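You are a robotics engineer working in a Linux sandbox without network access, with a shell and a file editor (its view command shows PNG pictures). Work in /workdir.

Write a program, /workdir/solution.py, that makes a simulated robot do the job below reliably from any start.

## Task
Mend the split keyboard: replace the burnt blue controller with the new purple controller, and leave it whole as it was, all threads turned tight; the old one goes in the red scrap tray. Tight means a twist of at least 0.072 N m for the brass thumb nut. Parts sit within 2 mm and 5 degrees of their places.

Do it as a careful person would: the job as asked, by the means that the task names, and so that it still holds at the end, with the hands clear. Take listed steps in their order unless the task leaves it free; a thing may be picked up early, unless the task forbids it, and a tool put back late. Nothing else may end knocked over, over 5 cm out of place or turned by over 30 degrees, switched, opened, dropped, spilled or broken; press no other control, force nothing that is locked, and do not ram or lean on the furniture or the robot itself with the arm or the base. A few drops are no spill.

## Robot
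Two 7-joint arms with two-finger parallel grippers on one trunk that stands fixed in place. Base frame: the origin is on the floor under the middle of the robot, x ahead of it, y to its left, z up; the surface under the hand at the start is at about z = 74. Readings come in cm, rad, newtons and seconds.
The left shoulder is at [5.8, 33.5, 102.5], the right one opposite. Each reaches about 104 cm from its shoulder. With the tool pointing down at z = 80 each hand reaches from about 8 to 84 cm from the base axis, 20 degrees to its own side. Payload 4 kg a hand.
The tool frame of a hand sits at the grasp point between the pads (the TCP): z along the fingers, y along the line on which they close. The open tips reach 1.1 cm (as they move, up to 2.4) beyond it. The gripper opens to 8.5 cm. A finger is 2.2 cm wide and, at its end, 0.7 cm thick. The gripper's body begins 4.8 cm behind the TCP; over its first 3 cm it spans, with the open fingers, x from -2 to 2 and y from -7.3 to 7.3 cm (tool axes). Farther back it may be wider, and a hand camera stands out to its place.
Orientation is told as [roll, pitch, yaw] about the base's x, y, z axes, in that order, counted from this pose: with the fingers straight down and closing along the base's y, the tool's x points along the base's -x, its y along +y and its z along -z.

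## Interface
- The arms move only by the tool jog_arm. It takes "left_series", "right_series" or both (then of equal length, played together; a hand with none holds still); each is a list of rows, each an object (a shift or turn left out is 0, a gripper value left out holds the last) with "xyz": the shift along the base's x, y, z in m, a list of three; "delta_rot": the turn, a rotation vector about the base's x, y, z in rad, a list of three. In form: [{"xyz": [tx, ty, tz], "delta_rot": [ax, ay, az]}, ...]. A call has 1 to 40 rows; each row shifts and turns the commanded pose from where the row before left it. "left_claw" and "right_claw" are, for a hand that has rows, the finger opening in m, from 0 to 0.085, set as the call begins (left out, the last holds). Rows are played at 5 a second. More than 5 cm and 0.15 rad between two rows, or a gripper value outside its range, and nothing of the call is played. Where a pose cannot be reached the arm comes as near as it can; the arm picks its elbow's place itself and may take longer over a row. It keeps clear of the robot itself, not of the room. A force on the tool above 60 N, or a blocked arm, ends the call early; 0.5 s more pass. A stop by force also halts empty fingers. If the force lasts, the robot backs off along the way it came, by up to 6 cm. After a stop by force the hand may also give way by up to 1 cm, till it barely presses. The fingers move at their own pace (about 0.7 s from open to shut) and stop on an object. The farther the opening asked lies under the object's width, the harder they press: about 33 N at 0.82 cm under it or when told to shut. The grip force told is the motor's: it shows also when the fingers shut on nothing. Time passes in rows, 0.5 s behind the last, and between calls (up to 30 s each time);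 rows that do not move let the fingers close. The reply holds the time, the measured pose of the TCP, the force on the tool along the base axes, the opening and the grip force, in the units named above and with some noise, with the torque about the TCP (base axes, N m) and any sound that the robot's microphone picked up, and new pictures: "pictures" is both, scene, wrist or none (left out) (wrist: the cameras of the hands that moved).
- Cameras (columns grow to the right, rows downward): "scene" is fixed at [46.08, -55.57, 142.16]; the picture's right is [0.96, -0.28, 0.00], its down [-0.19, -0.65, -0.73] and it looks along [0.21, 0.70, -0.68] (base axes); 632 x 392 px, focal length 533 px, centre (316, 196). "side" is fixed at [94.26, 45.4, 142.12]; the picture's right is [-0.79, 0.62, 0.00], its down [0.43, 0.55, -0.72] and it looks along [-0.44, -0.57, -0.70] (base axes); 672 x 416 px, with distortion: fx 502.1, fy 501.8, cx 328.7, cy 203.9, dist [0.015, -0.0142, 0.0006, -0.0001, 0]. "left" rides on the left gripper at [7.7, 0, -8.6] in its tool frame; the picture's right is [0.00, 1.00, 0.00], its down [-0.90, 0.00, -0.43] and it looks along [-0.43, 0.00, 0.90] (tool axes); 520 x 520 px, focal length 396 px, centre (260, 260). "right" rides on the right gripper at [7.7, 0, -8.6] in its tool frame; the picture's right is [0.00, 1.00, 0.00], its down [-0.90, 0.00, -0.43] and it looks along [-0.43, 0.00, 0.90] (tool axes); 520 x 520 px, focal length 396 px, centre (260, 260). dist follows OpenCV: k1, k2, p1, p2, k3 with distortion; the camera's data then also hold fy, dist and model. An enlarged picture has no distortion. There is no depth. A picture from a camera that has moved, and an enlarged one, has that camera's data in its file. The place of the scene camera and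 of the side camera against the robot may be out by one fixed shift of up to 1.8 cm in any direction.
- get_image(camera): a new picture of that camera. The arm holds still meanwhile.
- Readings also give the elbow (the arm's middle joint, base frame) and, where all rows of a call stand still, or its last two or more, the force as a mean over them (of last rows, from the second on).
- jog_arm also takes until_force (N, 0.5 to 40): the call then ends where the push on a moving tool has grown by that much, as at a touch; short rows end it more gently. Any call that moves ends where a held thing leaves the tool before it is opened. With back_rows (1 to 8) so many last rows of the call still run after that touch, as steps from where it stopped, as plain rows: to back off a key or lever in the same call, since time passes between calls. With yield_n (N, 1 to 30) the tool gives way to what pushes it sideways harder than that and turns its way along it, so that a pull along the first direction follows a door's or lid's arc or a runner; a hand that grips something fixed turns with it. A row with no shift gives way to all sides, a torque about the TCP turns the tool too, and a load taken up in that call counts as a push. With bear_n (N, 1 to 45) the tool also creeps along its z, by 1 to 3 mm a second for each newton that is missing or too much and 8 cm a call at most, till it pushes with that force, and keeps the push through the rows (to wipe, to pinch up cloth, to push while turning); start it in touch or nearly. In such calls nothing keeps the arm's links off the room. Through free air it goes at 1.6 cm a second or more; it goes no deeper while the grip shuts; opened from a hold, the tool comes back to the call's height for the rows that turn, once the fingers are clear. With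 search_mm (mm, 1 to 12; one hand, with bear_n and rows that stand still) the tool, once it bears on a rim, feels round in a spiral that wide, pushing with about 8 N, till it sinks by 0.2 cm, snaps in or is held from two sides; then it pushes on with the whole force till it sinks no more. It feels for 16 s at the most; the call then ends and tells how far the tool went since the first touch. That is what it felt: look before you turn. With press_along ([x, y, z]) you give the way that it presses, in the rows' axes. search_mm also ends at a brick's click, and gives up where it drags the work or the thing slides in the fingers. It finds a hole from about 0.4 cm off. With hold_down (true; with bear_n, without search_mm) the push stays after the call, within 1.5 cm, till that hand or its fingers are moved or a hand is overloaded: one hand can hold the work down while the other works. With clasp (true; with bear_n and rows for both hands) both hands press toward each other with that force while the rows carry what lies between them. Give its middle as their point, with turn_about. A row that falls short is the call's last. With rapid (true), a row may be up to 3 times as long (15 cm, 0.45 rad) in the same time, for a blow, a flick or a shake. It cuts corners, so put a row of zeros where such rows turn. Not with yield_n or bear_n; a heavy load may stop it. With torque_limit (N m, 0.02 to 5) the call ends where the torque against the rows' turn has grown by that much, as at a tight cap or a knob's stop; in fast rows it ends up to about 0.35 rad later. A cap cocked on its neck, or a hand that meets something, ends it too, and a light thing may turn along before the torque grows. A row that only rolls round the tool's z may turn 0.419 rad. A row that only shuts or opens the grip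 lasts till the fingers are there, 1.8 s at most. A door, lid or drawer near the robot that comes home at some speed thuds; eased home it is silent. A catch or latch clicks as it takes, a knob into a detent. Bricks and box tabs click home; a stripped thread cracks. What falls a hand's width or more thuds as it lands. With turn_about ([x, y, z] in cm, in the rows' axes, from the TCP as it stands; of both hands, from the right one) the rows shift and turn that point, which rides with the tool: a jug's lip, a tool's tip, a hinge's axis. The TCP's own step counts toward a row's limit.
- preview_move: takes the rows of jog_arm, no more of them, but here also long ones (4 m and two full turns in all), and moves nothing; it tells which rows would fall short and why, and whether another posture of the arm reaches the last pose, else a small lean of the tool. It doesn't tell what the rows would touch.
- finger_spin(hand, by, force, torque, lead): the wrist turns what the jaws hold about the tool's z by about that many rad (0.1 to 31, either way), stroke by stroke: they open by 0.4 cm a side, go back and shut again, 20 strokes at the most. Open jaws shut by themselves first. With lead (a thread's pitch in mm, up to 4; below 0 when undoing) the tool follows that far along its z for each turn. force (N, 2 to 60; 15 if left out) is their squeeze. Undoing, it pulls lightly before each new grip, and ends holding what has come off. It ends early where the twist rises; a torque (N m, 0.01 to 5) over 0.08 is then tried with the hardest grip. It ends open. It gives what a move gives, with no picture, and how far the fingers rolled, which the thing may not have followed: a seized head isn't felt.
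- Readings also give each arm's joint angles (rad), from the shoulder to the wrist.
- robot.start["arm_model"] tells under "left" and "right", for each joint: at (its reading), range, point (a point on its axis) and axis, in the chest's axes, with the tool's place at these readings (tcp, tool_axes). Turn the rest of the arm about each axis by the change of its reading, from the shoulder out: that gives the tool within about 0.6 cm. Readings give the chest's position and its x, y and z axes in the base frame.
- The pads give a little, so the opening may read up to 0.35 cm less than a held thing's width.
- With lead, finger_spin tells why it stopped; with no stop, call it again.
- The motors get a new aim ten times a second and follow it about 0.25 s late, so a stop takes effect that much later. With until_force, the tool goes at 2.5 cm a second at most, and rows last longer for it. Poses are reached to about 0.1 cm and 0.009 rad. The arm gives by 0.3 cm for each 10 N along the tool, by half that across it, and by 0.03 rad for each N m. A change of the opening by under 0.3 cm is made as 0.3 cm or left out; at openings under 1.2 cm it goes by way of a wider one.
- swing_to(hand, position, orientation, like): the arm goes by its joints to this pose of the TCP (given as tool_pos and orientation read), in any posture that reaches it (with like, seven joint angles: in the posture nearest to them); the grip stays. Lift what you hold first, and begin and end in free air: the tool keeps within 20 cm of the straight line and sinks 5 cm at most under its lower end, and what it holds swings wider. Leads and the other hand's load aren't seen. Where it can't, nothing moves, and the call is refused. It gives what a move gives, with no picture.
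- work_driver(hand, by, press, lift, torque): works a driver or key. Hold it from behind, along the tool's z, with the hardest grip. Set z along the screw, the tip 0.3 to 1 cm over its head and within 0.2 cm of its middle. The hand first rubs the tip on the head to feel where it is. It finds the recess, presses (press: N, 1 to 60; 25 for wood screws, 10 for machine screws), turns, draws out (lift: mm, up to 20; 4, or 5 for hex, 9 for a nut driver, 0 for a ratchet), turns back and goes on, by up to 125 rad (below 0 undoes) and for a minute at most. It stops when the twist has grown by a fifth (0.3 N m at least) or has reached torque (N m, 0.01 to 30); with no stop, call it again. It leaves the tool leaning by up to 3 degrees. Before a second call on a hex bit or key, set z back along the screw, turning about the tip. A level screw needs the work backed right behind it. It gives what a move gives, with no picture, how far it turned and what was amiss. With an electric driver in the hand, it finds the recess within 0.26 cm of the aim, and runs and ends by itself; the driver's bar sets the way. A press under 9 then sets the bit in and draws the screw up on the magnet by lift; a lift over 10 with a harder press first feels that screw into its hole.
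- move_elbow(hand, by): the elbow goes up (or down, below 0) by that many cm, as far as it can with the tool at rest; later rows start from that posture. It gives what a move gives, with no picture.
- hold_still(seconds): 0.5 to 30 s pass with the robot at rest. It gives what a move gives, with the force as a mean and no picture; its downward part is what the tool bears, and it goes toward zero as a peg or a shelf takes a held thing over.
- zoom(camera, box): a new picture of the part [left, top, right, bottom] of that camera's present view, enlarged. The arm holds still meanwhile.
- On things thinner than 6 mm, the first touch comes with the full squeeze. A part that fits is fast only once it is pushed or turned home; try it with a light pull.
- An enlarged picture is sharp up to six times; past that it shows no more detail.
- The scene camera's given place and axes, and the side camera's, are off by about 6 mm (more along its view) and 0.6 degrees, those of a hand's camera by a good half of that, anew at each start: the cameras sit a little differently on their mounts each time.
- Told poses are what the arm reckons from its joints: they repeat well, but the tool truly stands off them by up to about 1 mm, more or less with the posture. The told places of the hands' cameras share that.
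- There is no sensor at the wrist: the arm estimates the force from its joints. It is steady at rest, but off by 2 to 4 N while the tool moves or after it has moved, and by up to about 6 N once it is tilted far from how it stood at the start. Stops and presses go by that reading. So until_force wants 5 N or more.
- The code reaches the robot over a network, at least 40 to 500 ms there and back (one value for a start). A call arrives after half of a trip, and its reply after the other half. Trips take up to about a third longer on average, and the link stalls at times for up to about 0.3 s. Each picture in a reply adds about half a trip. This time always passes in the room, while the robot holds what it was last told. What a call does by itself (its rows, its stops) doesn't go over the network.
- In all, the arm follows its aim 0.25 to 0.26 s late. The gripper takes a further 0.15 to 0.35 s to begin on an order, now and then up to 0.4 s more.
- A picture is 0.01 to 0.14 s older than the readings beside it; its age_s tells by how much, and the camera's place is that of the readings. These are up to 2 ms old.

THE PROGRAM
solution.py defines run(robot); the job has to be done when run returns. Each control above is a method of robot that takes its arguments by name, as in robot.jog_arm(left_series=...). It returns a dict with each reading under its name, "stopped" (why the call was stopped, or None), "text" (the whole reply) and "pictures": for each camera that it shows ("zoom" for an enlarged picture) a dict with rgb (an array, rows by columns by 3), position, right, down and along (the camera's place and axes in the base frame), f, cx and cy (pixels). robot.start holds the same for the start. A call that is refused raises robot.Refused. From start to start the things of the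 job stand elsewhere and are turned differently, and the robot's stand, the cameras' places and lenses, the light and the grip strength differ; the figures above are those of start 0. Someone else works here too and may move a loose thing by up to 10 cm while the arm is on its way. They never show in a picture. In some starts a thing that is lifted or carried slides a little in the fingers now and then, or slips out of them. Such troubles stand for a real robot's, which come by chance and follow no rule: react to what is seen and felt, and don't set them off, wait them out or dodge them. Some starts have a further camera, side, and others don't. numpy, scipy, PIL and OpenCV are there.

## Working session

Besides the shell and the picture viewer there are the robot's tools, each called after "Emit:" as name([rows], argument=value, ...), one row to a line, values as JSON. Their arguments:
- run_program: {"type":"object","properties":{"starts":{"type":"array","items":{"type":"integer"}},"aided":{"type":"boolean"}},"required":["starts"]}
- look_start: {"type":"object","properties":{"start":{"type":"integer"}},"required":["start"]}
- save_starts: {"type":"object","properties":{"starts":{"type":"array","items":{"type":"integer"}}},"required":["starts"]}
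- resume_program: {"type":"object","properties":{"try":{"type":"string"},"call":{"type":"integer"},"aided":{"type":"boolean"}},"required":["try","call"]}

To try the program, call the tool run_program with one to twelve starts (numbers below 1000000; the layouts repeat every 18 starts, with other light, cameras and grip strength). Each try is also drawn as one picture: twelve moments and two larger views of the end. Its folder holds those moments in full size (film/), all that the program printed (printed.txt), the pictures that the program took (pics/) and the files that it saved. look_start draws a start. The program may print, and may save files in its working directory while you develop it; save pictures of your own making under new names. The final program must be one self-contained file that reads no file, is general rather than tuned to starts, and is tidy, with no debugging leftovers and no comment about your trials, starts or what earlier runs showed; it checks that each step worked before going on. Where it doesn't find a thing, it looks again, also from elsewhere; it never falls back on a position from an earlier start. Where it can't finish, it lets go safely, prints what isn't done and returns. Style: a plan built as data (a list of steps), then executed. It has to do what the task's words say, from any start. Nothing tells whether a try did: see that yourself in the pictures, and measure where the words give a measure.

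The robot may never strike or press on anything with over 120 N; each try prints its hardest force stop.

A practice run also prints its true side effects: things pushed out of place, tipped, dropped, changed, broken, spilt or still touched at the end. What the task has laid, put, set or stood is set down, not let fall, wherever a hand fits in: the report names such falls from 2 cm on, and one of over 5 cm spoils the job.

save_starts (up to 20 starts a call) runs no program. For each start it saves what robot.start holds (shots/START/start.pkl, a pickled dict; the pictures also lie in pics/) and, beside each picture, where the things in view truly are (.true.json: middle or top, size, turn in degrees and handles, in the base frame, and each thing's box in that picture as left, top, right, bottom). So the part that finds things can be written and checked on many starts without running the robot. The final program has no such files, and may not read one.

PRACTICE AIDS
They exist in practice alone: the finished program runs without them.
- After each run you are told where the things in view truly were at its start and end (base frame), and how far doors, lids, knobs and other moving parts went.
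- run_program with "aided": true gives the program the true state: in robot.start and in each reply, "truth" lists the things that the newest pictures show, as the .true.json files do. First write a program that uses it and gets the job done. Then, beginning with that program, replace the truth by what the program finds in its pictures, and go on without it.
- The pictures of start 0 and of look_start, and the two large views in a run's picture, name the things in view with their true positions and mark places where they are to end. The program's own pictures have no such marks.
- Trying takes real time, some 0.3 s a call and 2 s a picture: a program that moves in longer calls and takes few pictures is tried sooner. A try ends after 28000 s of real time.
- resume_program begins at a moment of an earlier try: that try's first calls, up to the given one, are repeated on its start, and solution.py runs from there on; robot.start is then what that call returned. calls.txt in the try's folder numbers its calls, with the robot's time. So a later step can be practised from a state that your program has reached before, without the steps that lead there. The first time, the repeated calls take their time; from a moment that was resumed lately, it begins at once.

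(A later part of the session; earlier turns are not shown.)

View /tmp/m.png

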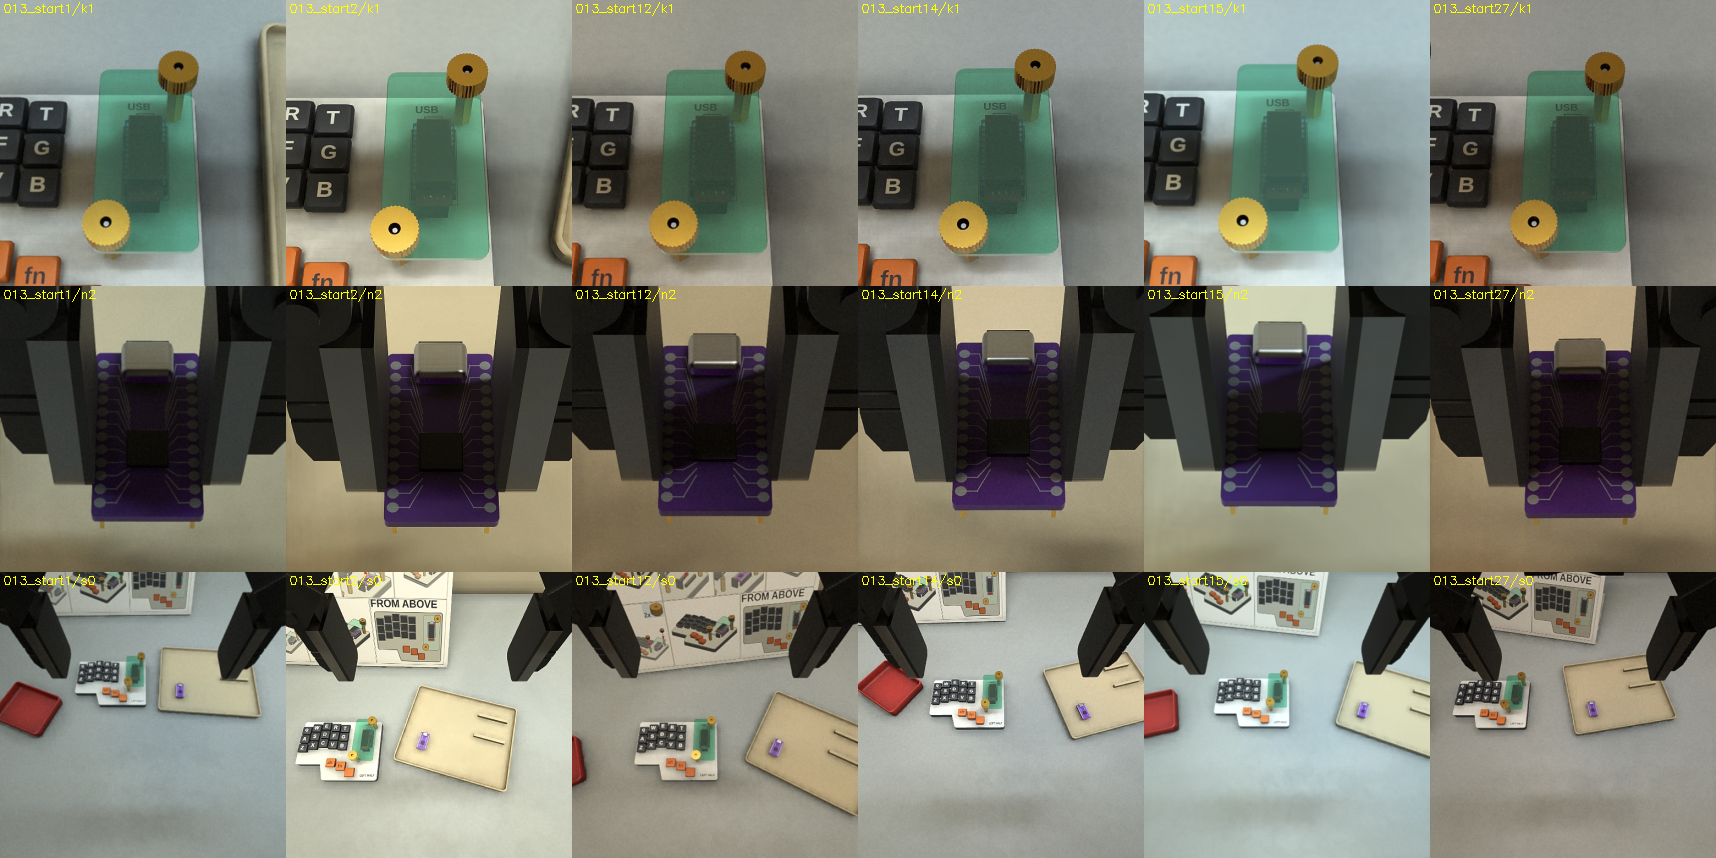

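```bash
cd /workdir; ls; ls dev runs; cat dev/base.py; cat dev/geo.py; cat dev/mont.py; nproc; free -g
```

```text
dev
pics
runs
shots
solution.py
start0
survey.py
dev:
base.py
cal0.npy
geo.py
mont.py
ringcal.py

runs:
002_start0
003_start0
004_start0
005_start0
006_start0
007_start0
008_start0
009_start0
010_start0
011_start0
012_start0
013_start1
013_start12
013_start14
013_start15
013_start2
013_start22
013_start27
013_start7
import numpy as np, cv2, pickle, json
from scipy.spatial.transform import Rotation as Rot
R0=np.diag([-1.,1,-1])
def extra(l):
    return ' | '.join(x for x in l['text'].split('\n') if not x.startswith(('t:','left_','right_','chest','right joints allow','left joints allow'))).replace("the force on the tool changed by as much as was asked; the commanded pose now lies on the row's line, as far along as the tool got",'FORCE')[:260]
class Arm:
    def __init__(s,robot,hand):
        s.r=robot;s.h=hand;s.last=robot.start
        s.p=np.array(robot.start[hand+'_tool_pos'],float); s.R=Rot.from_euler('xyz',robot.start[hand+'_orientation'])
    def show(s,tag=''):
        l=s.last;h=s.h
        print(tag,'t',l['t'],'pos',l[h+'_tool_pos'],'ori',l[h+'_orientation'],'F',l[h+'_contact_force'],'gap',l[h+'_finger_gap'],l[h+'_grip_force'],extra(l))
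    def sync(s):
        s.p=np.array(s.last[s.h+'_tool_pos'],float); s.R=Rot.from_euler('xyz',s.last[s.h+'_orientation'])
    def go(s,p=None,rpy=None,claw=None,step=3.0,still=0,**kw):
        p=s.p if p is None else np.array(p,float)
        R=s.R if rpy is None else rpy if isinstance(rpy,Rot) else Rot.from_euler('xyz',rpy)
        d=p-s.p; w=(R*s.R.inv()).as_rotvec()
        n=int(max(1,np.ceil(np.linalg.norm(d)/step),np.ceil(np.linalg.norm(w)/0.14)))
        rows=[{'xyz':list(map(float,d/n/100)),'delta_rot':list(map(float,w/n))}]*n+[{'xyz':[0,0,0]}]*still
        a={s.h+'_series':rows}
        if claw is not None: a[s.h+'_claw']=claw/100
        s.last=s.r.jog_arm(**a,**kw); s.p=p; s.R=R
        if s.last['stopped'] or 'out of reach' in s.last['text']: s.sync()
        return s.last
    def fine(s,p,rpy=None,tol=0.03,n=5):
        p=np.array(p,float); s.go(p,rpy,still=1)
        for i in range(n):
            e=p-np.array(s.last[s.h+'_tool_pos'])
            if np.abs(e).max()<=tol: break
            s.go(s.p+0.8*e,still=1)
    def roll(s,ang,dz=0,claw=None,wait=0,**kw):
        n=int(np.ceil(abs(ang)/0.41))
        rows=[{'xyz':[0,0,0]}]*wait+[{'xyz':[0,0,dz/n/100],'delta_rot':[0,0,ang/n]}]*n
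        a={s.h+'_series':rows}
        if claw is not None: a[s.h+'_claw']=claw/100
        s.last=s.r.jog_arm(**a,**kw); s.p=s.p+[0,0,dz]; s.R=Rot.from_rotvec([0,0,ang])*s.R
        if s.last['stopped'] or 'out of reach' in s.last['text']: s.sync()
def save(name,pic):
    cv2.imwrite(name+'.png',pic['rgb'][:,:,::-1])
    json.dump({k:(v.tolist() if hasattr(v,'tolist') else v) for k,v in pic.items() if k!='rgb'},open(name+'.json','w'))
def zoom_at(robot,cam,pic,P,half,name):
    d=np.array(P)-np.array(pic['position'])
    z=d@np.array(pic['along']); u=pic['cx']+pic['f']*(d@np.array(pic['right']))/z; v=pic['cy']+pic['f']*(d@np.array(pic['down']))/z
    h=int(min(260,half*pic['f']/z)); u=int(np.clip(u,h,520-h)); v=int(np.clip(v,h,520-h))
    r=robot.zoom(camera=cam,box=[u-h,v-h,u+h,v+h]); save(name,r['pictures']['zoom']); return r

def tr(r): return [(t['name'][:7],t['centre'],t['yaw'],t['tilt']) for t in r.get('truth',[]) if t['name'][:5] in ('brass','green','red d','burnt','new p') or 'half' in t['name']]
def snap(robot,a,P,half,name,wide=True):
    r=robot.get_image(camera=a.h); save(name+'_w',r['pictures'][a.h]); r=zoom_at(robot,a.h,r['pictures'][a.h],P,half,name)
    json.dump({k:a.last[k] for k in (a.h+'_tool_pos',a.h+'_orientation',a.h+'_finger_gap')},open(name+'_pose.json','w'))
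    t=tr(r); global SEEN
    print('  #',name,[x for x in t if x not in SEEN]); SEEN=t; return r
SEEN=[]
def tp(x,y,z=0):
    c,s=np.cos(-0.087),np.sin(-0.087)
    return np.array([67.1+c*x-s*y,-25.6+s*x+c*y,z])
import numpy as np, cv2, json
from scipy.spatial.transform import Rotation as Rot
from scipy.optimize import least_squares
np.set_printoptions(precision=3,suppress=True,linewidth=160)
def load(p):
    d=json.load(open(p+'.json')); d['rgb']=cv2.imread(p+'.png')[:,:,::-1].copy(); d['name']=p; return d
def cam(v,cal):
    R=np.array([v['right'],v['down'],v['along']]); u,_,w=np.linalg.svd(R); R=u@w
    C=np.array(v['position'])+cal[:3]@R
    R=Rot.from_rotvec(cal[3:6]).as_matrix().T@R
    return C,R
def proj(v,X,cal):
    C,R=cam(v,cal); x=(np.atleast_2d(X)-C)@R.T
    f=v['f']*(1+(cal[6] if len(cal)>6 else 0))
    return x[:,:2]/x[:,2:]*f+[v['cx']-.5,v['cy']-.5]
def back(v,uv,z,cal):
    C,R=cam(v,cal); uv=np.atleast_2d(uv)
    d=np.c_[(uv-[v['cx']-.5,v['cy']-.5])/v['f'],np.ones(len(uv))]@R
    return C+d*((z-C[2])/d[:,2])[:,None]
import sys,cv2,numpy as np
# mont.py out cols scale rot files...
out,cols,sc,rot=sys.argv[1],int(sys.argv[2]),float(sys.argv[3]),int(sys.argv[4])
ims=[cv2.imread(f) for f in sys.argv[5:]]
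ims=[cv2.resize(i,None,fx=sc,fy=sc,interpolation=cv2.INTER_CUBIC if sc>1 else cv2.INTER_AREA) for i in ims]
if rot: ims=[np.ascontiguousarray(i[::-1,::-1]) for i in ims]
h=max(i.shape[0] for i in ims);w=max(i.shape[1] for i in ims)
rows=-(-len(ims)//cols)
M=np.zeros((rows*h,cols*w,3),np.uint8)
for k,i in enumerate(ims):
    if len(ims)>1: cv2.putText(i,'/'.join(sys.argv[5+k].split('/')[-2:])[-34:-4],(3,12),0,0.4,(0,255,255),1)
    M[k//cols*h:k//cols*h+i.shape[0],k%cols*w:k%cols*w+i.shape[1]]=i
cv2.imwrite(out,M)
2
               total        used        free      shared  buff/cache   available
Mem:               3           0           3           0           0           3
Swap:              0           0           0
```

```bash
cd /workdir; cat solution.py | sed -n '1,400p'; ls runs/013_start1
```

```text
import numpy as np, cv2, pickle, json
from scipy.spatial.transform import Rotation as Rot
R0=np.diag([-1.,1,-1])
def extra(l):
    return ' | '.join(x for x in l['text'].split('\n') if not x.startswith(('t:','left_','right_','chest','right joints allow','left joints allow'))).replace("the force on the tool changed by as much as was asked; the commanded pose now lies on the row's line, as far along as the tool got",'FORCE')[:260]
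class Arm:
    def __init__(s,robot,hand):
        s.r=robot;s.h=hand;s.last=robot.start
        s.p=np.array(robot.start[hand+'_tool_pos'],float); s.R=Rot.from_euler('xyz',robot.start[hand+'_orientation'])
    def show(s,tag=''):
        l=s.last;h=s.h
        print(tag,'t',l['t'],'pos',l[h+'_tool_pos'],'ori',l[h+'_orientation'],'F',l[h+'_contact_force'],'gap',l[h+'_finger_gap'],l[h+'_grip_force'],extra(l))
    def sync(s):
        s.p=np.array(s.last[s.h+'_tool_pos'],float); s.R=Rot.from_euler('xyz',s.last[s.h+'_orientation'])
    def go(s,p=None,rpy=None,claw=None,step=3.0,still=0,**kw):
        p=s.p if p is None else np.array(p,float)
        R=s.R if rpy is None else rpy if isinstance(rpy,Rot) else Rot.from_euler('xyz',rpy)
        d=p-s.p; w=(R*s.R.inv()).as_rotvec()
        n=int(max(1,np.ceil(np.linalg.norm(d)/step),np.ceil(np.linalg.norm(w)/0.14)))
        rows=[{'xyz':list(map(float,d/n/100)),'delta_rot':list(map(float,w/n))}]*n+[{'xyz':[0,0,0]}]*still
        a={s.h+'_series':rows}
        if claw is not None: a[s.h+'_claw']=claw/100
        s.last=s.r.jog_arm(**a,**kw); s.p=p; s.R=R
        if s.last['stopped'] or 'out of reach' in s.last['text']: s.sync()
        return s.last
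    def fine(s,p,rpy=None,tol=0.03,n=5):
        p=np.array(p,float); s.go(p,rpy,still=1)
        for i in range(n):
            e=p-np.array(s.last[s.h+'_tool_pos'])
            if np.abs(e).max()<=tol: break
            s.go(s.p+0.8*e,still=1)
    def roll(s,ang,dz=0,claw=None,wait=0,**kw):
        n=int(np.ceil(abs(ang)/0.41))
        rows=[{'xyz':[0,0,0]}]*wait+[{'xyz':[0,0,dz/n/100],'delta_rot':[0,0,ang/n]}]*n
        a={s.h+'_series':rows}
        if claw is not None: a[s.h+'_claw']=claw/100
        s.last=s.r.jog_arm(**a,**kw); s.p=s.p+[0,0,dz]; s.R=Rot.from_rotvec([0,0,ang])*s.R
        if s.last['stopped'] or 'out of reach' in s.last['text']: s.sync()
def save(name,pic):
    cv2.imwrite(name+'.png',pic['rgb'][:,:,::-1])
    json.dump({k:(v.tolist() if hasattr(v,'tolist') else v) for k,v in pic.items() if k!='rgb'},open(name+'.json','w'))
def zoom_at(robot,cam,pic,P,half,name):
    d=np.array(P)-np.array(pic['position'])
    z=d@np.array(pic['along']); u=pic['cx']+pic['f']*(d@np.array(pic['right']))/z; v=pic['cy']+pic['f']*(d@np.array(pic['down']))/z
    h=int(min(260,half*pic['f']/z)); u=int(np.clip(u,h,520-h)); v=int(np.clip(v,h,520-h))
    r=robot.zoom(camera=cam,box=[u-h,v-h,u+h,v+h]); save(name,r['pictures']['zoom']); return r

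def tr(r): return [(t['name'][:7],t['centre'],t['yaw'],t['tilt']) for t in r.get('truth',[]) if t['name'][:5] in ('brass','green','red d','burnt','new p') or 'half' in t['name']]
def snap(robot,a,P,half,name,wide=True):
    r=robot.get_image(camera=a.h); save(name+'_w',r['pictures'][a.h]); r=zoom_at(robot,a.h,r['pictures'][a.h],P,half,name)
    json.dump({k:a.last[k] for k in (a.h+'_tool_pos',a.h+'_orientation',a.h+'_finger_gap')},open(name+'_pose.json','w'))
    t=tr(r); global SEEN
    print('  #',name,[x for x in t if x not in SEEN]); SEEN=t; return r
SEEN=[]
def tp(x,y,z=0):
    c,s=np.cos(-0.087),np.sin(-0.087)
    return np.array([67.1+c*x-s*y,-25.6+s*x+c*y,z])
import builtins
LOG=open('log.txt','w')
def print(*a): builtins.print(*a,file=LOG,flush=True)
STATE={}
def track(r,tag):
    for t in r.get('truth',[]):
        if 'centre' not in t: continue
        k=t['name']
        if 'nut' in k:
            old=STATE.setdefault(k,[])
            if not any(np.linalg.norm(np.array(t['centre'])-o)<0.15 for o in old): old.append(np.array(t['centre'])); print(tag,r.get('t'),k,t['centre'])
            continue
        if k not in STATE or np.linalg.norm(np.array(t['centre'])-STATE[k]['centre'])>0.15 or abs(t.get('yaw',0)-STATE[k].get('yaw',0))>1:
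            print(tag,r.get('t'),k,t['centre'],t.get('yaw'),t.get('tilt'))
        STATE[k]=t
def zoom(robot,a,P,half,name):
    R=Rot.from_euler('xyz',a.last['right_orientation']).as_matrix()@R0
    pic=dict(position=np.array(a.last['right_tool_pos'])+R@[7.7,0,-8.6],right=R@[0,1,0],down=R@[-.902,0,-.431],along=R@[-.431,0,.902],f=396.5,cx=260,cy=260)
    r=zoom_at(robot,'right',pic,P,half,name); track(r,name)
    json.dump({'truth':r['truth'],'pos':a.last['right_tool_pos'],'ori':a.last['right_orientation']},open(name+'_pose.json','w'))
def wide(robot,a,name):
    r=robot.get_image(camera='right'); save(name,r['pictures']['right']); track(r,name)
    json.dump({'truth':r['truth'],'pos':a.last['right_tool_pos'],'ori':a.last['right_orientation']},open(name+'_pose.json','w'))
def run(robot):
    track(robot.start,'start')
    a=Arm(robot,'right'); b=Arm(robot,'left')
    b.go([28,48,108]); b.show('left')
    a.go([50,-12,106],still=1); wide(robot,a,'s0')
    a.go([48,10,106],still=1); a.show(); wide(robot,a,'s1')
    def kb(): 
        g=STATE['green acrylic guard']; return np.array(g['centre'])*[1,1,0]
    for i,(off,yaw) in enumerate([((-2,0,92),0),((0,0,84),0),((0,0,84),-1.57),((0,0,84),-3.1),((0,0,91),-3.1)]):
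        a.go(kb()+off,[0,0,yaw],still=1); a.show('cal'); zoom(robot,a,kb()+[0,0,78.5],5.2,f'k{i}')
    a.go(kb()+[0,0,86],[0,0,-1.57]); a.go(kb()+[-3.2,1.3,82.2],[0,0,0],claw=0.0); a.go(kb()+[-3.2,1.3,80.5],step=0.07,until_force=5); a.show('touch')
    a.go(kb()+[0,0,85],claw=8.5); wide(robot,a,'kw')
    def N(): 
        g=STATE['new purple controller']; return np.array(g['centre'])*[1,1,0],np.radians(g['yaw']+90)
    n,yaw=N(); a.go(n+[0,0,92],still=1); wide(robot,a,'t0')
    n,yaw=N(); a.go(n+[0,0,83],[0,0,yaw],claw=2.9,still=1); a.show('over'); zoom(robot,a,n+[0,0,75],2.4,'n0')
    n,yaw=N(); a.fine(n+[0,0,77.25],[0,0,yaw],n=2); a.go(claw=0.9,still=4); a.show('grip'); zoom(robot,a,a.p+[0,0,-2.2],2.4,'n1')
    for i in range(3):
        a.go(n+[0,0,83]); a.go(kb()+[0,0,83]); a.go(n+[0,0,83],still=1); a.show('carry'); zoom(robot,a,a.p+[0,0,-2.2],2.4,f'n{i+2}')
    a.go(n+[0,0,78]); a.go(n+[0,0,76.5],step=0.1,until_force=5); a.go(claw=2.9,still=4); a.go(n+[0,0,90],claw=2.9)
    S=np.array(STATE['red scrap tray']['centre'])*[1,1,0]
    a.go(S+[-10,-10,92],[0,-0.3,0.7],still=1); a.show('scrap'); wide(robot,a,'r0')
    a.go([50,-12,106],[0,0,0],claw=8.5,still=1); wide(robot,a,'s2')
calls.txt
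film
film.png
k0.json
k0.png
k0_pose.json
k1.json
k1.png
k1_pose.json
k2.json
k2.png
k2_pose.json
k3.json
k3.png
k3_pose.json
k4.json
k4.png
k4_pose.json
kw.json
kw.png
kw_pose.json
log.txt
n0.json
n0.png
n0_pose.json
n1.json
n1.png
n1_pose.json
n2.json
n2.png
n2_pose.json
n3.json
n3.png
n3_pose.json
n4.json
n4.png
n4_pose.json
pics
printed.txt
r0.json
r0.png
r0_pose.json
s0.json
s0.png
s0_pose.json
s1.json
s1.png
s1_pose.json
s2.json
s2.png
s2_pose.json
solution.py
t0.json
t0.png
t0_pose.json
```

```bash
cd /workdir; python dev/mont.py /tmp/a.png 3 1 0 runs/013_start1/{s0,s1,kw,k0,k1,k2}.png; cat runs/013_start1/k1_pose.json; echo; cat runs/013_start1/k1.json; for i in 007 008 010 011; do echo "=== $i"; sed -n '/^def run/,$p' runs/${i}_start0/solution.py; done
```

```text
{"truth": [{"name": "green acrylic guard", "centre": [70.2, -10.2, 77.6], "size": [3.8, 7.8, 0.3], "yaw": -90.0, "tilt": 0, "foot_top_z": [77.5, 77.8]}, {"name": "new purple controller", "centre": [67.1, -19.8, 75.0], "size": [1.8, 3.3, 1.1], "yaw": -94.0, "tilt": 0, "foot_top_z": [74.4, 75.5]}, {"name": "red display module", "centre": [70.4, -10.2, 76.8], "size": [1.4, 3.8, 1.0], "yaw": -90.0, "tilt": 0, "foot_top_z": [76.3, 77.3]}, {"name": "brass thumb nut", "centre": [73.4, -11.5, 78.3], "size": [1.6, 1.6, 1.1], "yaw": -90.0, "tilt": 0, "foot_top_z": [77.8, 78.9]}, {"name": "brass thumb nut", "centre": [67.0, -8.9, 78.3], "size": [1.6, 1.6, 1.1], "yaw": -90.0, "tilt": 0, "foot_top_z": [77.8, 78.9]}, {"name": "burnt blue controller", "centre": [71.0, -10.2, 75.9], "size": [1.8, 3.3, 1.1], "yaw": -90.0, "tilt": 0, "foot_top_z": [75.3, 76.4]}, {"name": "scrap", "top": [62.6, 11.7, 74.4], "size": [10.4, 8.4], "yaw": -112.0}, {"name": "split keyboard half", "centre": [69.0, -5.0, 76.3], "size": [15.2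, 11.2, 4.7], "yaw": -90.0, "tilt": 0, "foot_top_z": [74.0, 78.7]}, {"name": "beige spares tray", "centre": [70.1, -26.1, 74.6], "size": [21.0, 17.0, 1.2], "yaw": -94.0, "tilt": 0, "foot_top_z": [74.0, 75.2]}, {"name": "red scrap tray", "centre": [62.6, 11.7, 75.1], "size": [11.0, 9.0, 2.2], "yaw": -112.0, "tilt": 0, "foot_top_z": [74.0, 76.2]}, {"name": "split keyboard leaflet", "centre": [100.1, -3.2, 87.3], "size": [42.0, 19.3, 26.5], "yaw": -89.0, "tilt": 0, "foot_top_z": [74.0, 100.5]}], "pos": [70.2, -10.28, 84.03], "ori": [-0.002, 0.0, 0.002]}
{"position": [62.4, -10.35, 92.57], "right": [-0.0009, 1.0, -0.0005], "down": [0.9023, 0.001, 0.4311], "along": [0.4311, -0.0001, -0.9023], "f": 805.3, "cx": 255.9, "cy": 217.3, "age_s": 0.036}=== 007
def run(robot):
    kb=np.array([64.,0,0])
    a=Arm(robot,'right'); b=Arm(robot,'left')
    b.go([40,40,105])
    for k,(n,(x,y)) in enumerate([(kb+[-2,-3.9,0],(4.5,6)),(kb+[4.4,-6.5,0],(4.5,1.5))]):
        a.go(n+[0,0,84],[0,0,0],claw=2.6)
        a.fine(n+[0,0,80.35]); a.show('at nut')
        for i in range(7):
            a.roll(-5.0,claw=2.4,wait=3); a.show('back')
            try: a.roll(5.0,dz=0.056,claw=1.15,wait=4)
            except robot.Refused as e: print(e); a.roll(5.0,claw=1.15,wait=4); a.go(a.p+[0,0,0.056])
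            a.show('fwd')
        snap(robot,a,n+[0,0,78.5],2.5,f'n{k}')
        for i in range(4):
            a.last=robot.finger_spin(hand='right',by=-20,lead=-0.7); a.show('spin')
            if a.last['right_grip_force']>5: break
        a.sync(); a.go(a.p+[0,0,2])
        a.go(tp(x,y,84),[0,0,0]); a.go(tp(x,y,77.8))
        a.go(tp(x,y,76),step=0.1,until_force=5); a.show('down')
        a.go(claw=3,still=4); a.go(tp(x,y,84))
    g=kb+[1.2,-5.2,0]
    a.go(g+[0,0,85],claw=5.2)
    a.fine(g+[0,0,79.5]); a.show('at guard')
    a.go(claw=3.3,still=4)
    a.go(a.p+[0,0,2],step=0.25); 
    a.go(a.p+[0,0,3]); a.go(tp(2.45,-6.16,84),[0,0,-0.087])
    a.go(tp(2.45,-6.16,77.8)); a.go(tp(2.45,-6.16,76),step=0.1,until_force=5); a.show('down')
    a.go(claw=5.2,still=4); a.go(a.p+[0,0,7])
    d=kb+[0.5,-5.25,0]
    a.go(d+[0,0,84],[0,0,0],claw=2.6); snap(robot,a,d+[1,0,76.8],2.8,'d0')
    a.fine(d+[0,0,79.0]); a.show('at disp')
    a.go(claw=0.6,still=4); a.show('grip'); snap(robot,a,d+[1,0,76.8],2.8,'d1')
    for i in range(4):
        a.go(a.p+[0,0,0.25],step=0.1,still=2); a.show('pull')
    snap(robot,a,d+[1,0,77.5],2.8,'d2')
    a.go(a.p+[0,0,4]); snap(robot,a,a.p+[1,0,-2.2],2.4,'d3')
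=== 008
def run(robot):
    kb=np.array([64.,0,0])
    a=Arm(robot,'right'); b=Arm(robot,'left')
    for k,(n,(x,y)) in enumerate([(kb+[-2,-3.9,0],(4.5,6)),(kb+[4.4,-6.5,0],(4.5,1.5))]):
        if k:
          a.go(n+[0,0,84],[0,0,0],claw=2.6)
          a.fine(n+[0,0,80.35]); a.show('at nut')
          for i in range(7):
            a.roll(-5.0,claw=2.4,wait=2,rapid=True); a.show('back')
            a.go(a.p+[0,0,0.056],claw=1.15,still=2)
            a.roll(5.0,rapid=i>2)
            a.show('fwd')
        snap(robot,a,n+[0,0,78.5],2.5,f'n{k}')
        for i in range(4):
            a.last=robot.finger_spin(hand='right',by=-20,lead=-0.7); a.show('spin')
            if a.last['right_grip_force']>5: break
        a.sync(); a.go(a.p+[0,0,2])
        a.go(tp(x,y,84),[0,0,0]); a.go(tp(x,y,77.8))
        a.go(tp(x,y,76),step=0.1,until_force=5); a.show('down')
        a.go(claw=3,still=4); a.go(tp(x,y,84))
    g=kb+[1.2,-5.2,0]
    a.go(g+[0,0,85],claw=5.2)
    a.fine(g+[0,0,79.5]); a.show('at guard')
    a.go(claw=3.3,still=4)
    a.go(a.p+[0,0,2],step=0.25); 
    a.go(a.p+[0,0,3]); a.go(tp(2.45,-6.16,84),[0,0,-0.087])
    a.go(tp(2.45,-6.16,77.8)); a.go(tp(2.45,-6.16,76),step=0.1,until_force=5); a.show('down')
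    a.go(claw=5.2,still=4); a.go(a.p+[0,0,7])
    d=kb+[0.5,-5.25,0]
    a.go(d+[0,0,84],[0,0,0],claw=2.6); snap(robot,a,d+[1,0,76.8],2.8,'d0')
    a.fine(d+[0,0,79.0]); a.show('at disp')
    a.go(claw=0.6,still=4); a.show('grip'); snap(robot,a,d+[1,0,76.8],2.8,'d1')
    for i in range(4):
        a.go(a.p+[0,0,0.25],step=0.1,still=2); a.show('pull')
    snap(robot,a,d+[1,0,77.5],2.8,'d2')
    a.go(a.p+[0,0,4]); snap(robot,a,a.p+[1,0,-2.2],2.4,'d3')
=== 010
def run(robot):
    kb=np.array([64.,0,0])
    robot.start.update(robot.hold_still(seconds=0.5)); a=Arm(robot,'right')
    P=tp(-4.5,-2)
    a.go(P+[0,0,84],[0,0,0]); a.go(P+[0,0,77.7])
    a.go(P+[0,0,76],step=0.1,until_force=5); a.show('down'); snap(robot,a,P+[0.9,0,75],2.5,'dd0')
    a.go(claw=2.6,still=4); snap(robot,a,P+[0.9,0,75],2.5,'dd1'); a.go(P+[0.9,0,83],claw=2.6); snap(robot,a,P+[0.9,0,75],2.5,'dd2')
    a.go(P+[0.9,0,83],[0,0,-1.57],claw=8.5); snap(robot,a,P+[0.9,0,75],2.5,'dd3')
    a.go(P+[0.9,3,80.5],[0,-0.75,-1.57]); snap(robot,a,P+[0.9,0,75],2.5,'dd4')
    a.go(P+[0.9,0,84],[0,0,-1.57])
    c=kb+[1.93,-5.25,0]
    a.go(c+[0,0,84],[0,0,0],claw=2.9); snap(robot,a,c+[0,0,76],2.8,'c0')
    a.fine(c+[0,0,78.15]); a.show('at old')
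    a.go(claw=0.9,still=4); a.show('grip'); snap(robot,a,c+[0,0,76],2.4,'c1')
    a.go(a.p+[0,0,1],step=0.1); a.show('pull')
    a.go(a.p+[0,0,5]); snap(robot,a,a.p+[0,0,-2.2],2.2,'c3')
    S=np.array([60.5,18.2,0]); R=Rot.from_euler('xyz',[0,-0.2,0.75])
    a.go(S+[0,0,84],R); a.show(); a.go(S+[0,0,78.3]); a.go(S+[0,0,76],step=0.1,until_force=5); a.show('down')
    a.go(claw=2.9,still=4); a.go(S+[0,0,85]); snap(robot,a,S+[0,0,75],7,'sc')
    N=np.array([64.1,-19.3,0])
    a.go(c+[0,0,85],[0,0,0]); snap(robot,a,c+[-0.5,0,75.5],2.8,'b0'); snap(robot,a,c+[-0.5,0,77],5,'b0a')
    a.go(N+[0,0,84],[0,0,-0.087],claw=2.9); a.fine(N+[0,0,77.25]); a.show('at new')
    a.go(claw=0.9,still=4); a.go(N+[0,0,84]); a.go(c+[0,0,84],[0,0,0]); snap(robot,a,a.p+[0,0,-2.2],2.2,'c4')
    a.fine(c+[0,0,78.7]); snap(robot,a,c+[0,0,76.3],2.4,'c5'); a.show()
    a.go(a.p+[0,0,-1],step=0.05,until_force=6); a.show('touch'); snap(robot,a,c+[0,0,76.3],2.4,'c6')
    a.go(still=10,bear_n=20); a.sync(); a.show('press'); snap(robot,a,c+[0,0,76.3],2.4,'c7')
    a.go(still=10,bear_n=30,search_mm=2); a.sync(); a.show('search'); snap(robot,a,c+[0,0,76.3],2.4,'c8')
    a.go(claw=2.9,still=4); a.go(c+[0,0,84]); r=snap(robot,a,c+[0,0,76],2.4,'c9')
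    D=np.array(get(r,'red disp')['centre']); D[2]=0; yaw=np.radians(get(r,'red disp')['yaw']+90)
    D=D-0.9*np.array([np.cos(yaw),np.sin(yaw),0])
    a.go(D+[0,0,84],[0,0,yaw],claw=2.6); a.fine(D+[0,0,77.1]); a.go(claw=0.5,still=4); a.show('grip disp')
    d=kb+[0.5,-5.25,0]
    a.go(D+[0,0,84]); a.go(d+[0,0,84],[0,0,0]); snap(robot,a,a.p+[1,0,-2.2],2.4,'e0')
    a.fine(d+[0,0,79.7]); snap(robot,a,d+[1,0,77.3],2.4,'e1'); a.show()
=== 011
def run(robot):
    kb=np.array([64.,0,0])
    robot.start.update(robot.hold_still(seconds=0.5)); a=Arm(robot,'right')
    d=kb+[0.55,-5.25,0]
    a.fine(d+[0,0,79.5]);  snap(robot,a,d+[1,0,77.3],2.4,'e2')
    a.go(a.p+[0,0,-1],step=0.05,until_force=6); a.show('touch'); snap(robot,a,d+[1,0,77.3],2.4,'e3')
    for f in (10,15,20,25):
        a.go(still=8,bear_n=f); a.sync(); a.show(f'press{f}')
        if 'snap' in a.last['text']: break
    snap(robot,a,d+[1,0,77.3],2.4,'e4')
    a.go(claw=2.6,still=4); a.go(d+[0.9,0,84]); r=snap(robot,a,d+[1,0,77],2.4,'e5')
    G=np.array([69,-31.9,0])
    a.go(G+[0,0,84],[0,0,-0.087],claw=5.2); a.fine(G+[0,0,77.2]); a.go(claw=3.3,still=4); a.go(G+[0,0,84])
    g=kb+[1.2,-5.2,0]
    a.go(g+[0,0,84],[0,0,0]); snap(robot,a,a.p+[0,0,-1.9],5,'h0')
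    a.fine(g+[0,0,81]); snap(robot,a,a.p+[0,0,-1.9],5,'h1')
    a.go(g+[0,0,79],step=0.1,until_force=5); a.show('guard down'); snap(robot,a,g+[0,0,77.6],5,'h2')
    a.go(claw=5.2,still=4); a.go(g+[0,0,85]); snap(robot,a,g+[0,0,77.6],5,'h3')
    for k,(n,N) in enumerate([(kb+[-2,-3.9,0],np.array([72.1,-20,0])),(kb+[4.4,-6.5,0],np.array([71.7,-24.5,0]))]):
        a.go(N+[0,0,84],[0,0,0],claw=2.6); snap(robot,a,N+[0,0,75],2,f'm{k}a'); a.fine(N+[0,0,76.95]); a.go(claw=1.0,still=4); a.go(N+[0,0,84])
        a.go(n+[0,0,84]); snap(robot,a,a.p+[0,0,-2],2,f'm{k}b'); a.fine(n+[0,0,81.6]); snap(robot,a,a.p+[0,0,-2.2],2,f'm{k}c')
        a.go(n+[0,0,80.2],step=0.07,until_force=5); a.show('nut down'); snap(robot,a,a.p+[0,0,-2.2],2,f'm{k}d')
        z=a.p[2]
        for i in range(6):
            if i==0 and k==0:
                a.roll(-5.0,bear_n=5); a.sync()
            else:
                a.go(a.p+[0,0,-0.07],claw=1.15,still=3); a.roll(-5.0,torque_limit=0.5)
            a.show('fwd'); print('   T',a.last['right_ft_torque'])
            a.roll(5.0,claw=2.4,wait=3); a.fine(n+[0,0,z-0.056*(i+1)],n=1)
            if i in (0,1,5): snap(robot,a,a.p+[0,0,-2.2],2,f'm{k}e{i}')
        for i in range(3):
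            a.last=robot.finger_spin(hand='right',by=20,lead=0.7,torque=0.1); a.show('spin')
            if a.last['stopped']: break
        a.sync(); snap(robot,a,a.p+[0,0,-2.2],2,f'm{k}f')
        a.go(a.p+[0,0,4])
        a.go(None,[0,0,-1.5]); a.go(None,[0,0,0])
```

View /tmp/a.png

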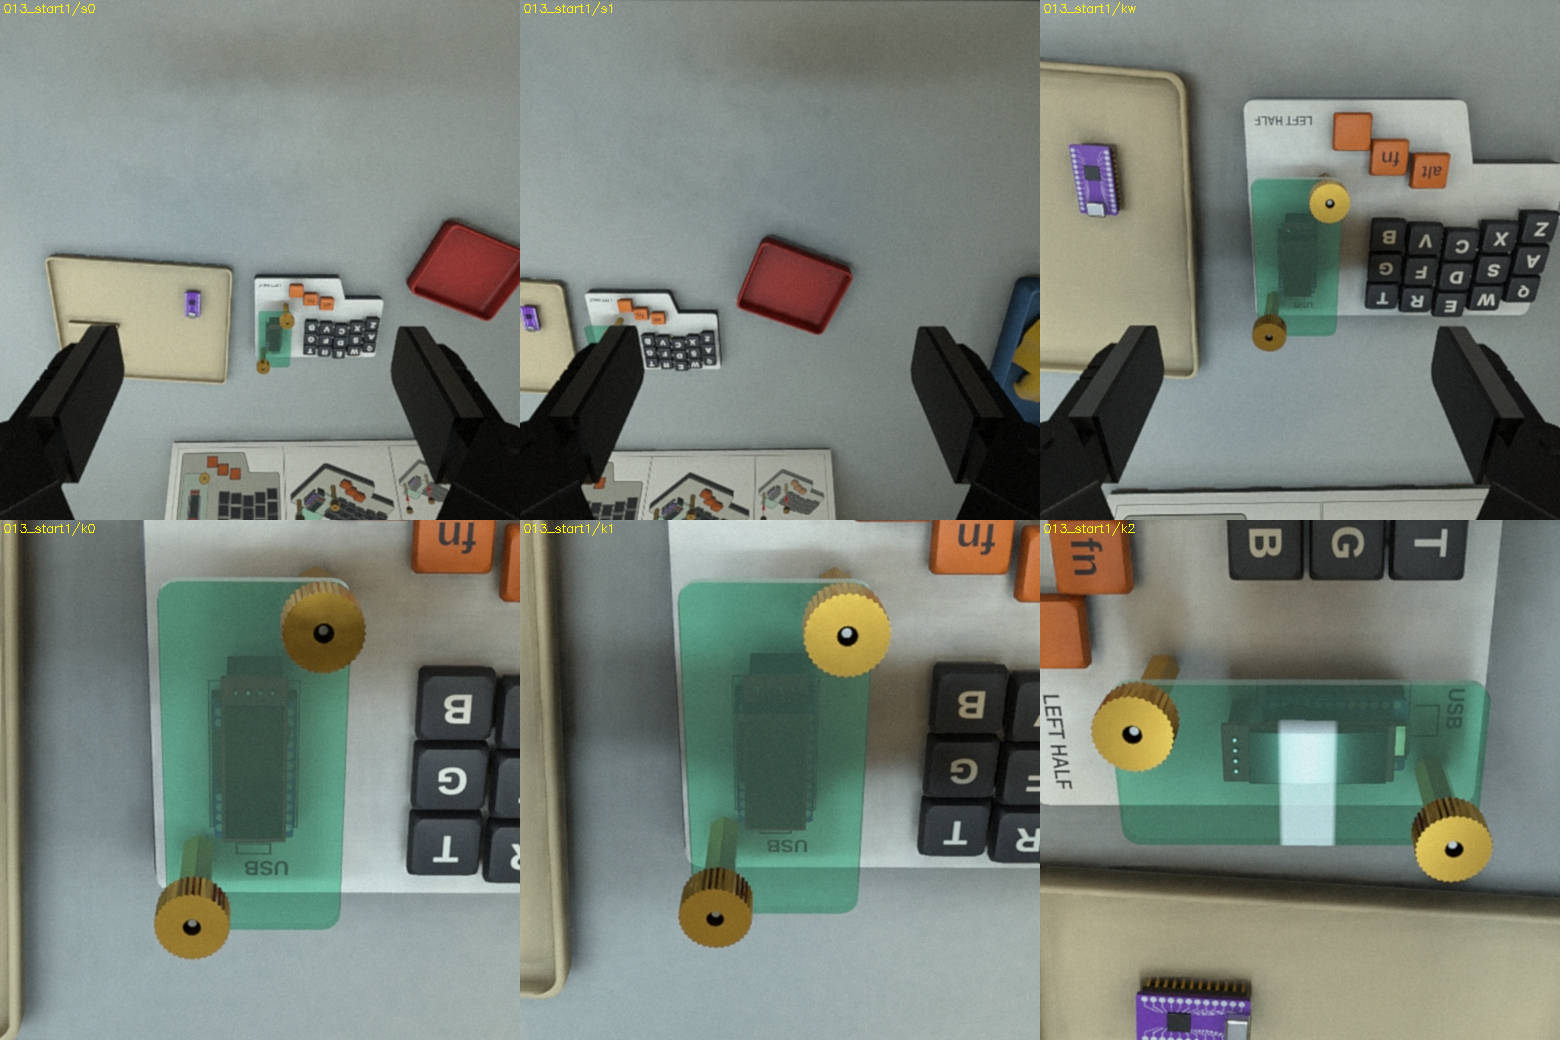

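```bash
cd /workdir; python dev/mont.py /tmp/a.png 4 0.8 0 runs/010_start0/{dd2,dd3,c0,c3,b0,b0a,c4,c5,c9,e0,e1}.png runs/011_start0/e5.png;  python dev/mont.py /tmp/b.png 4 0.8 0 runs/011_start0/{h0,h1,h3,m0a,m0b,m0c,m0d,m0e0}.png runs/008_start0/{d0,d3}.png runs/013_start2/{n0,n1}.png
```

```text
(no output)
```

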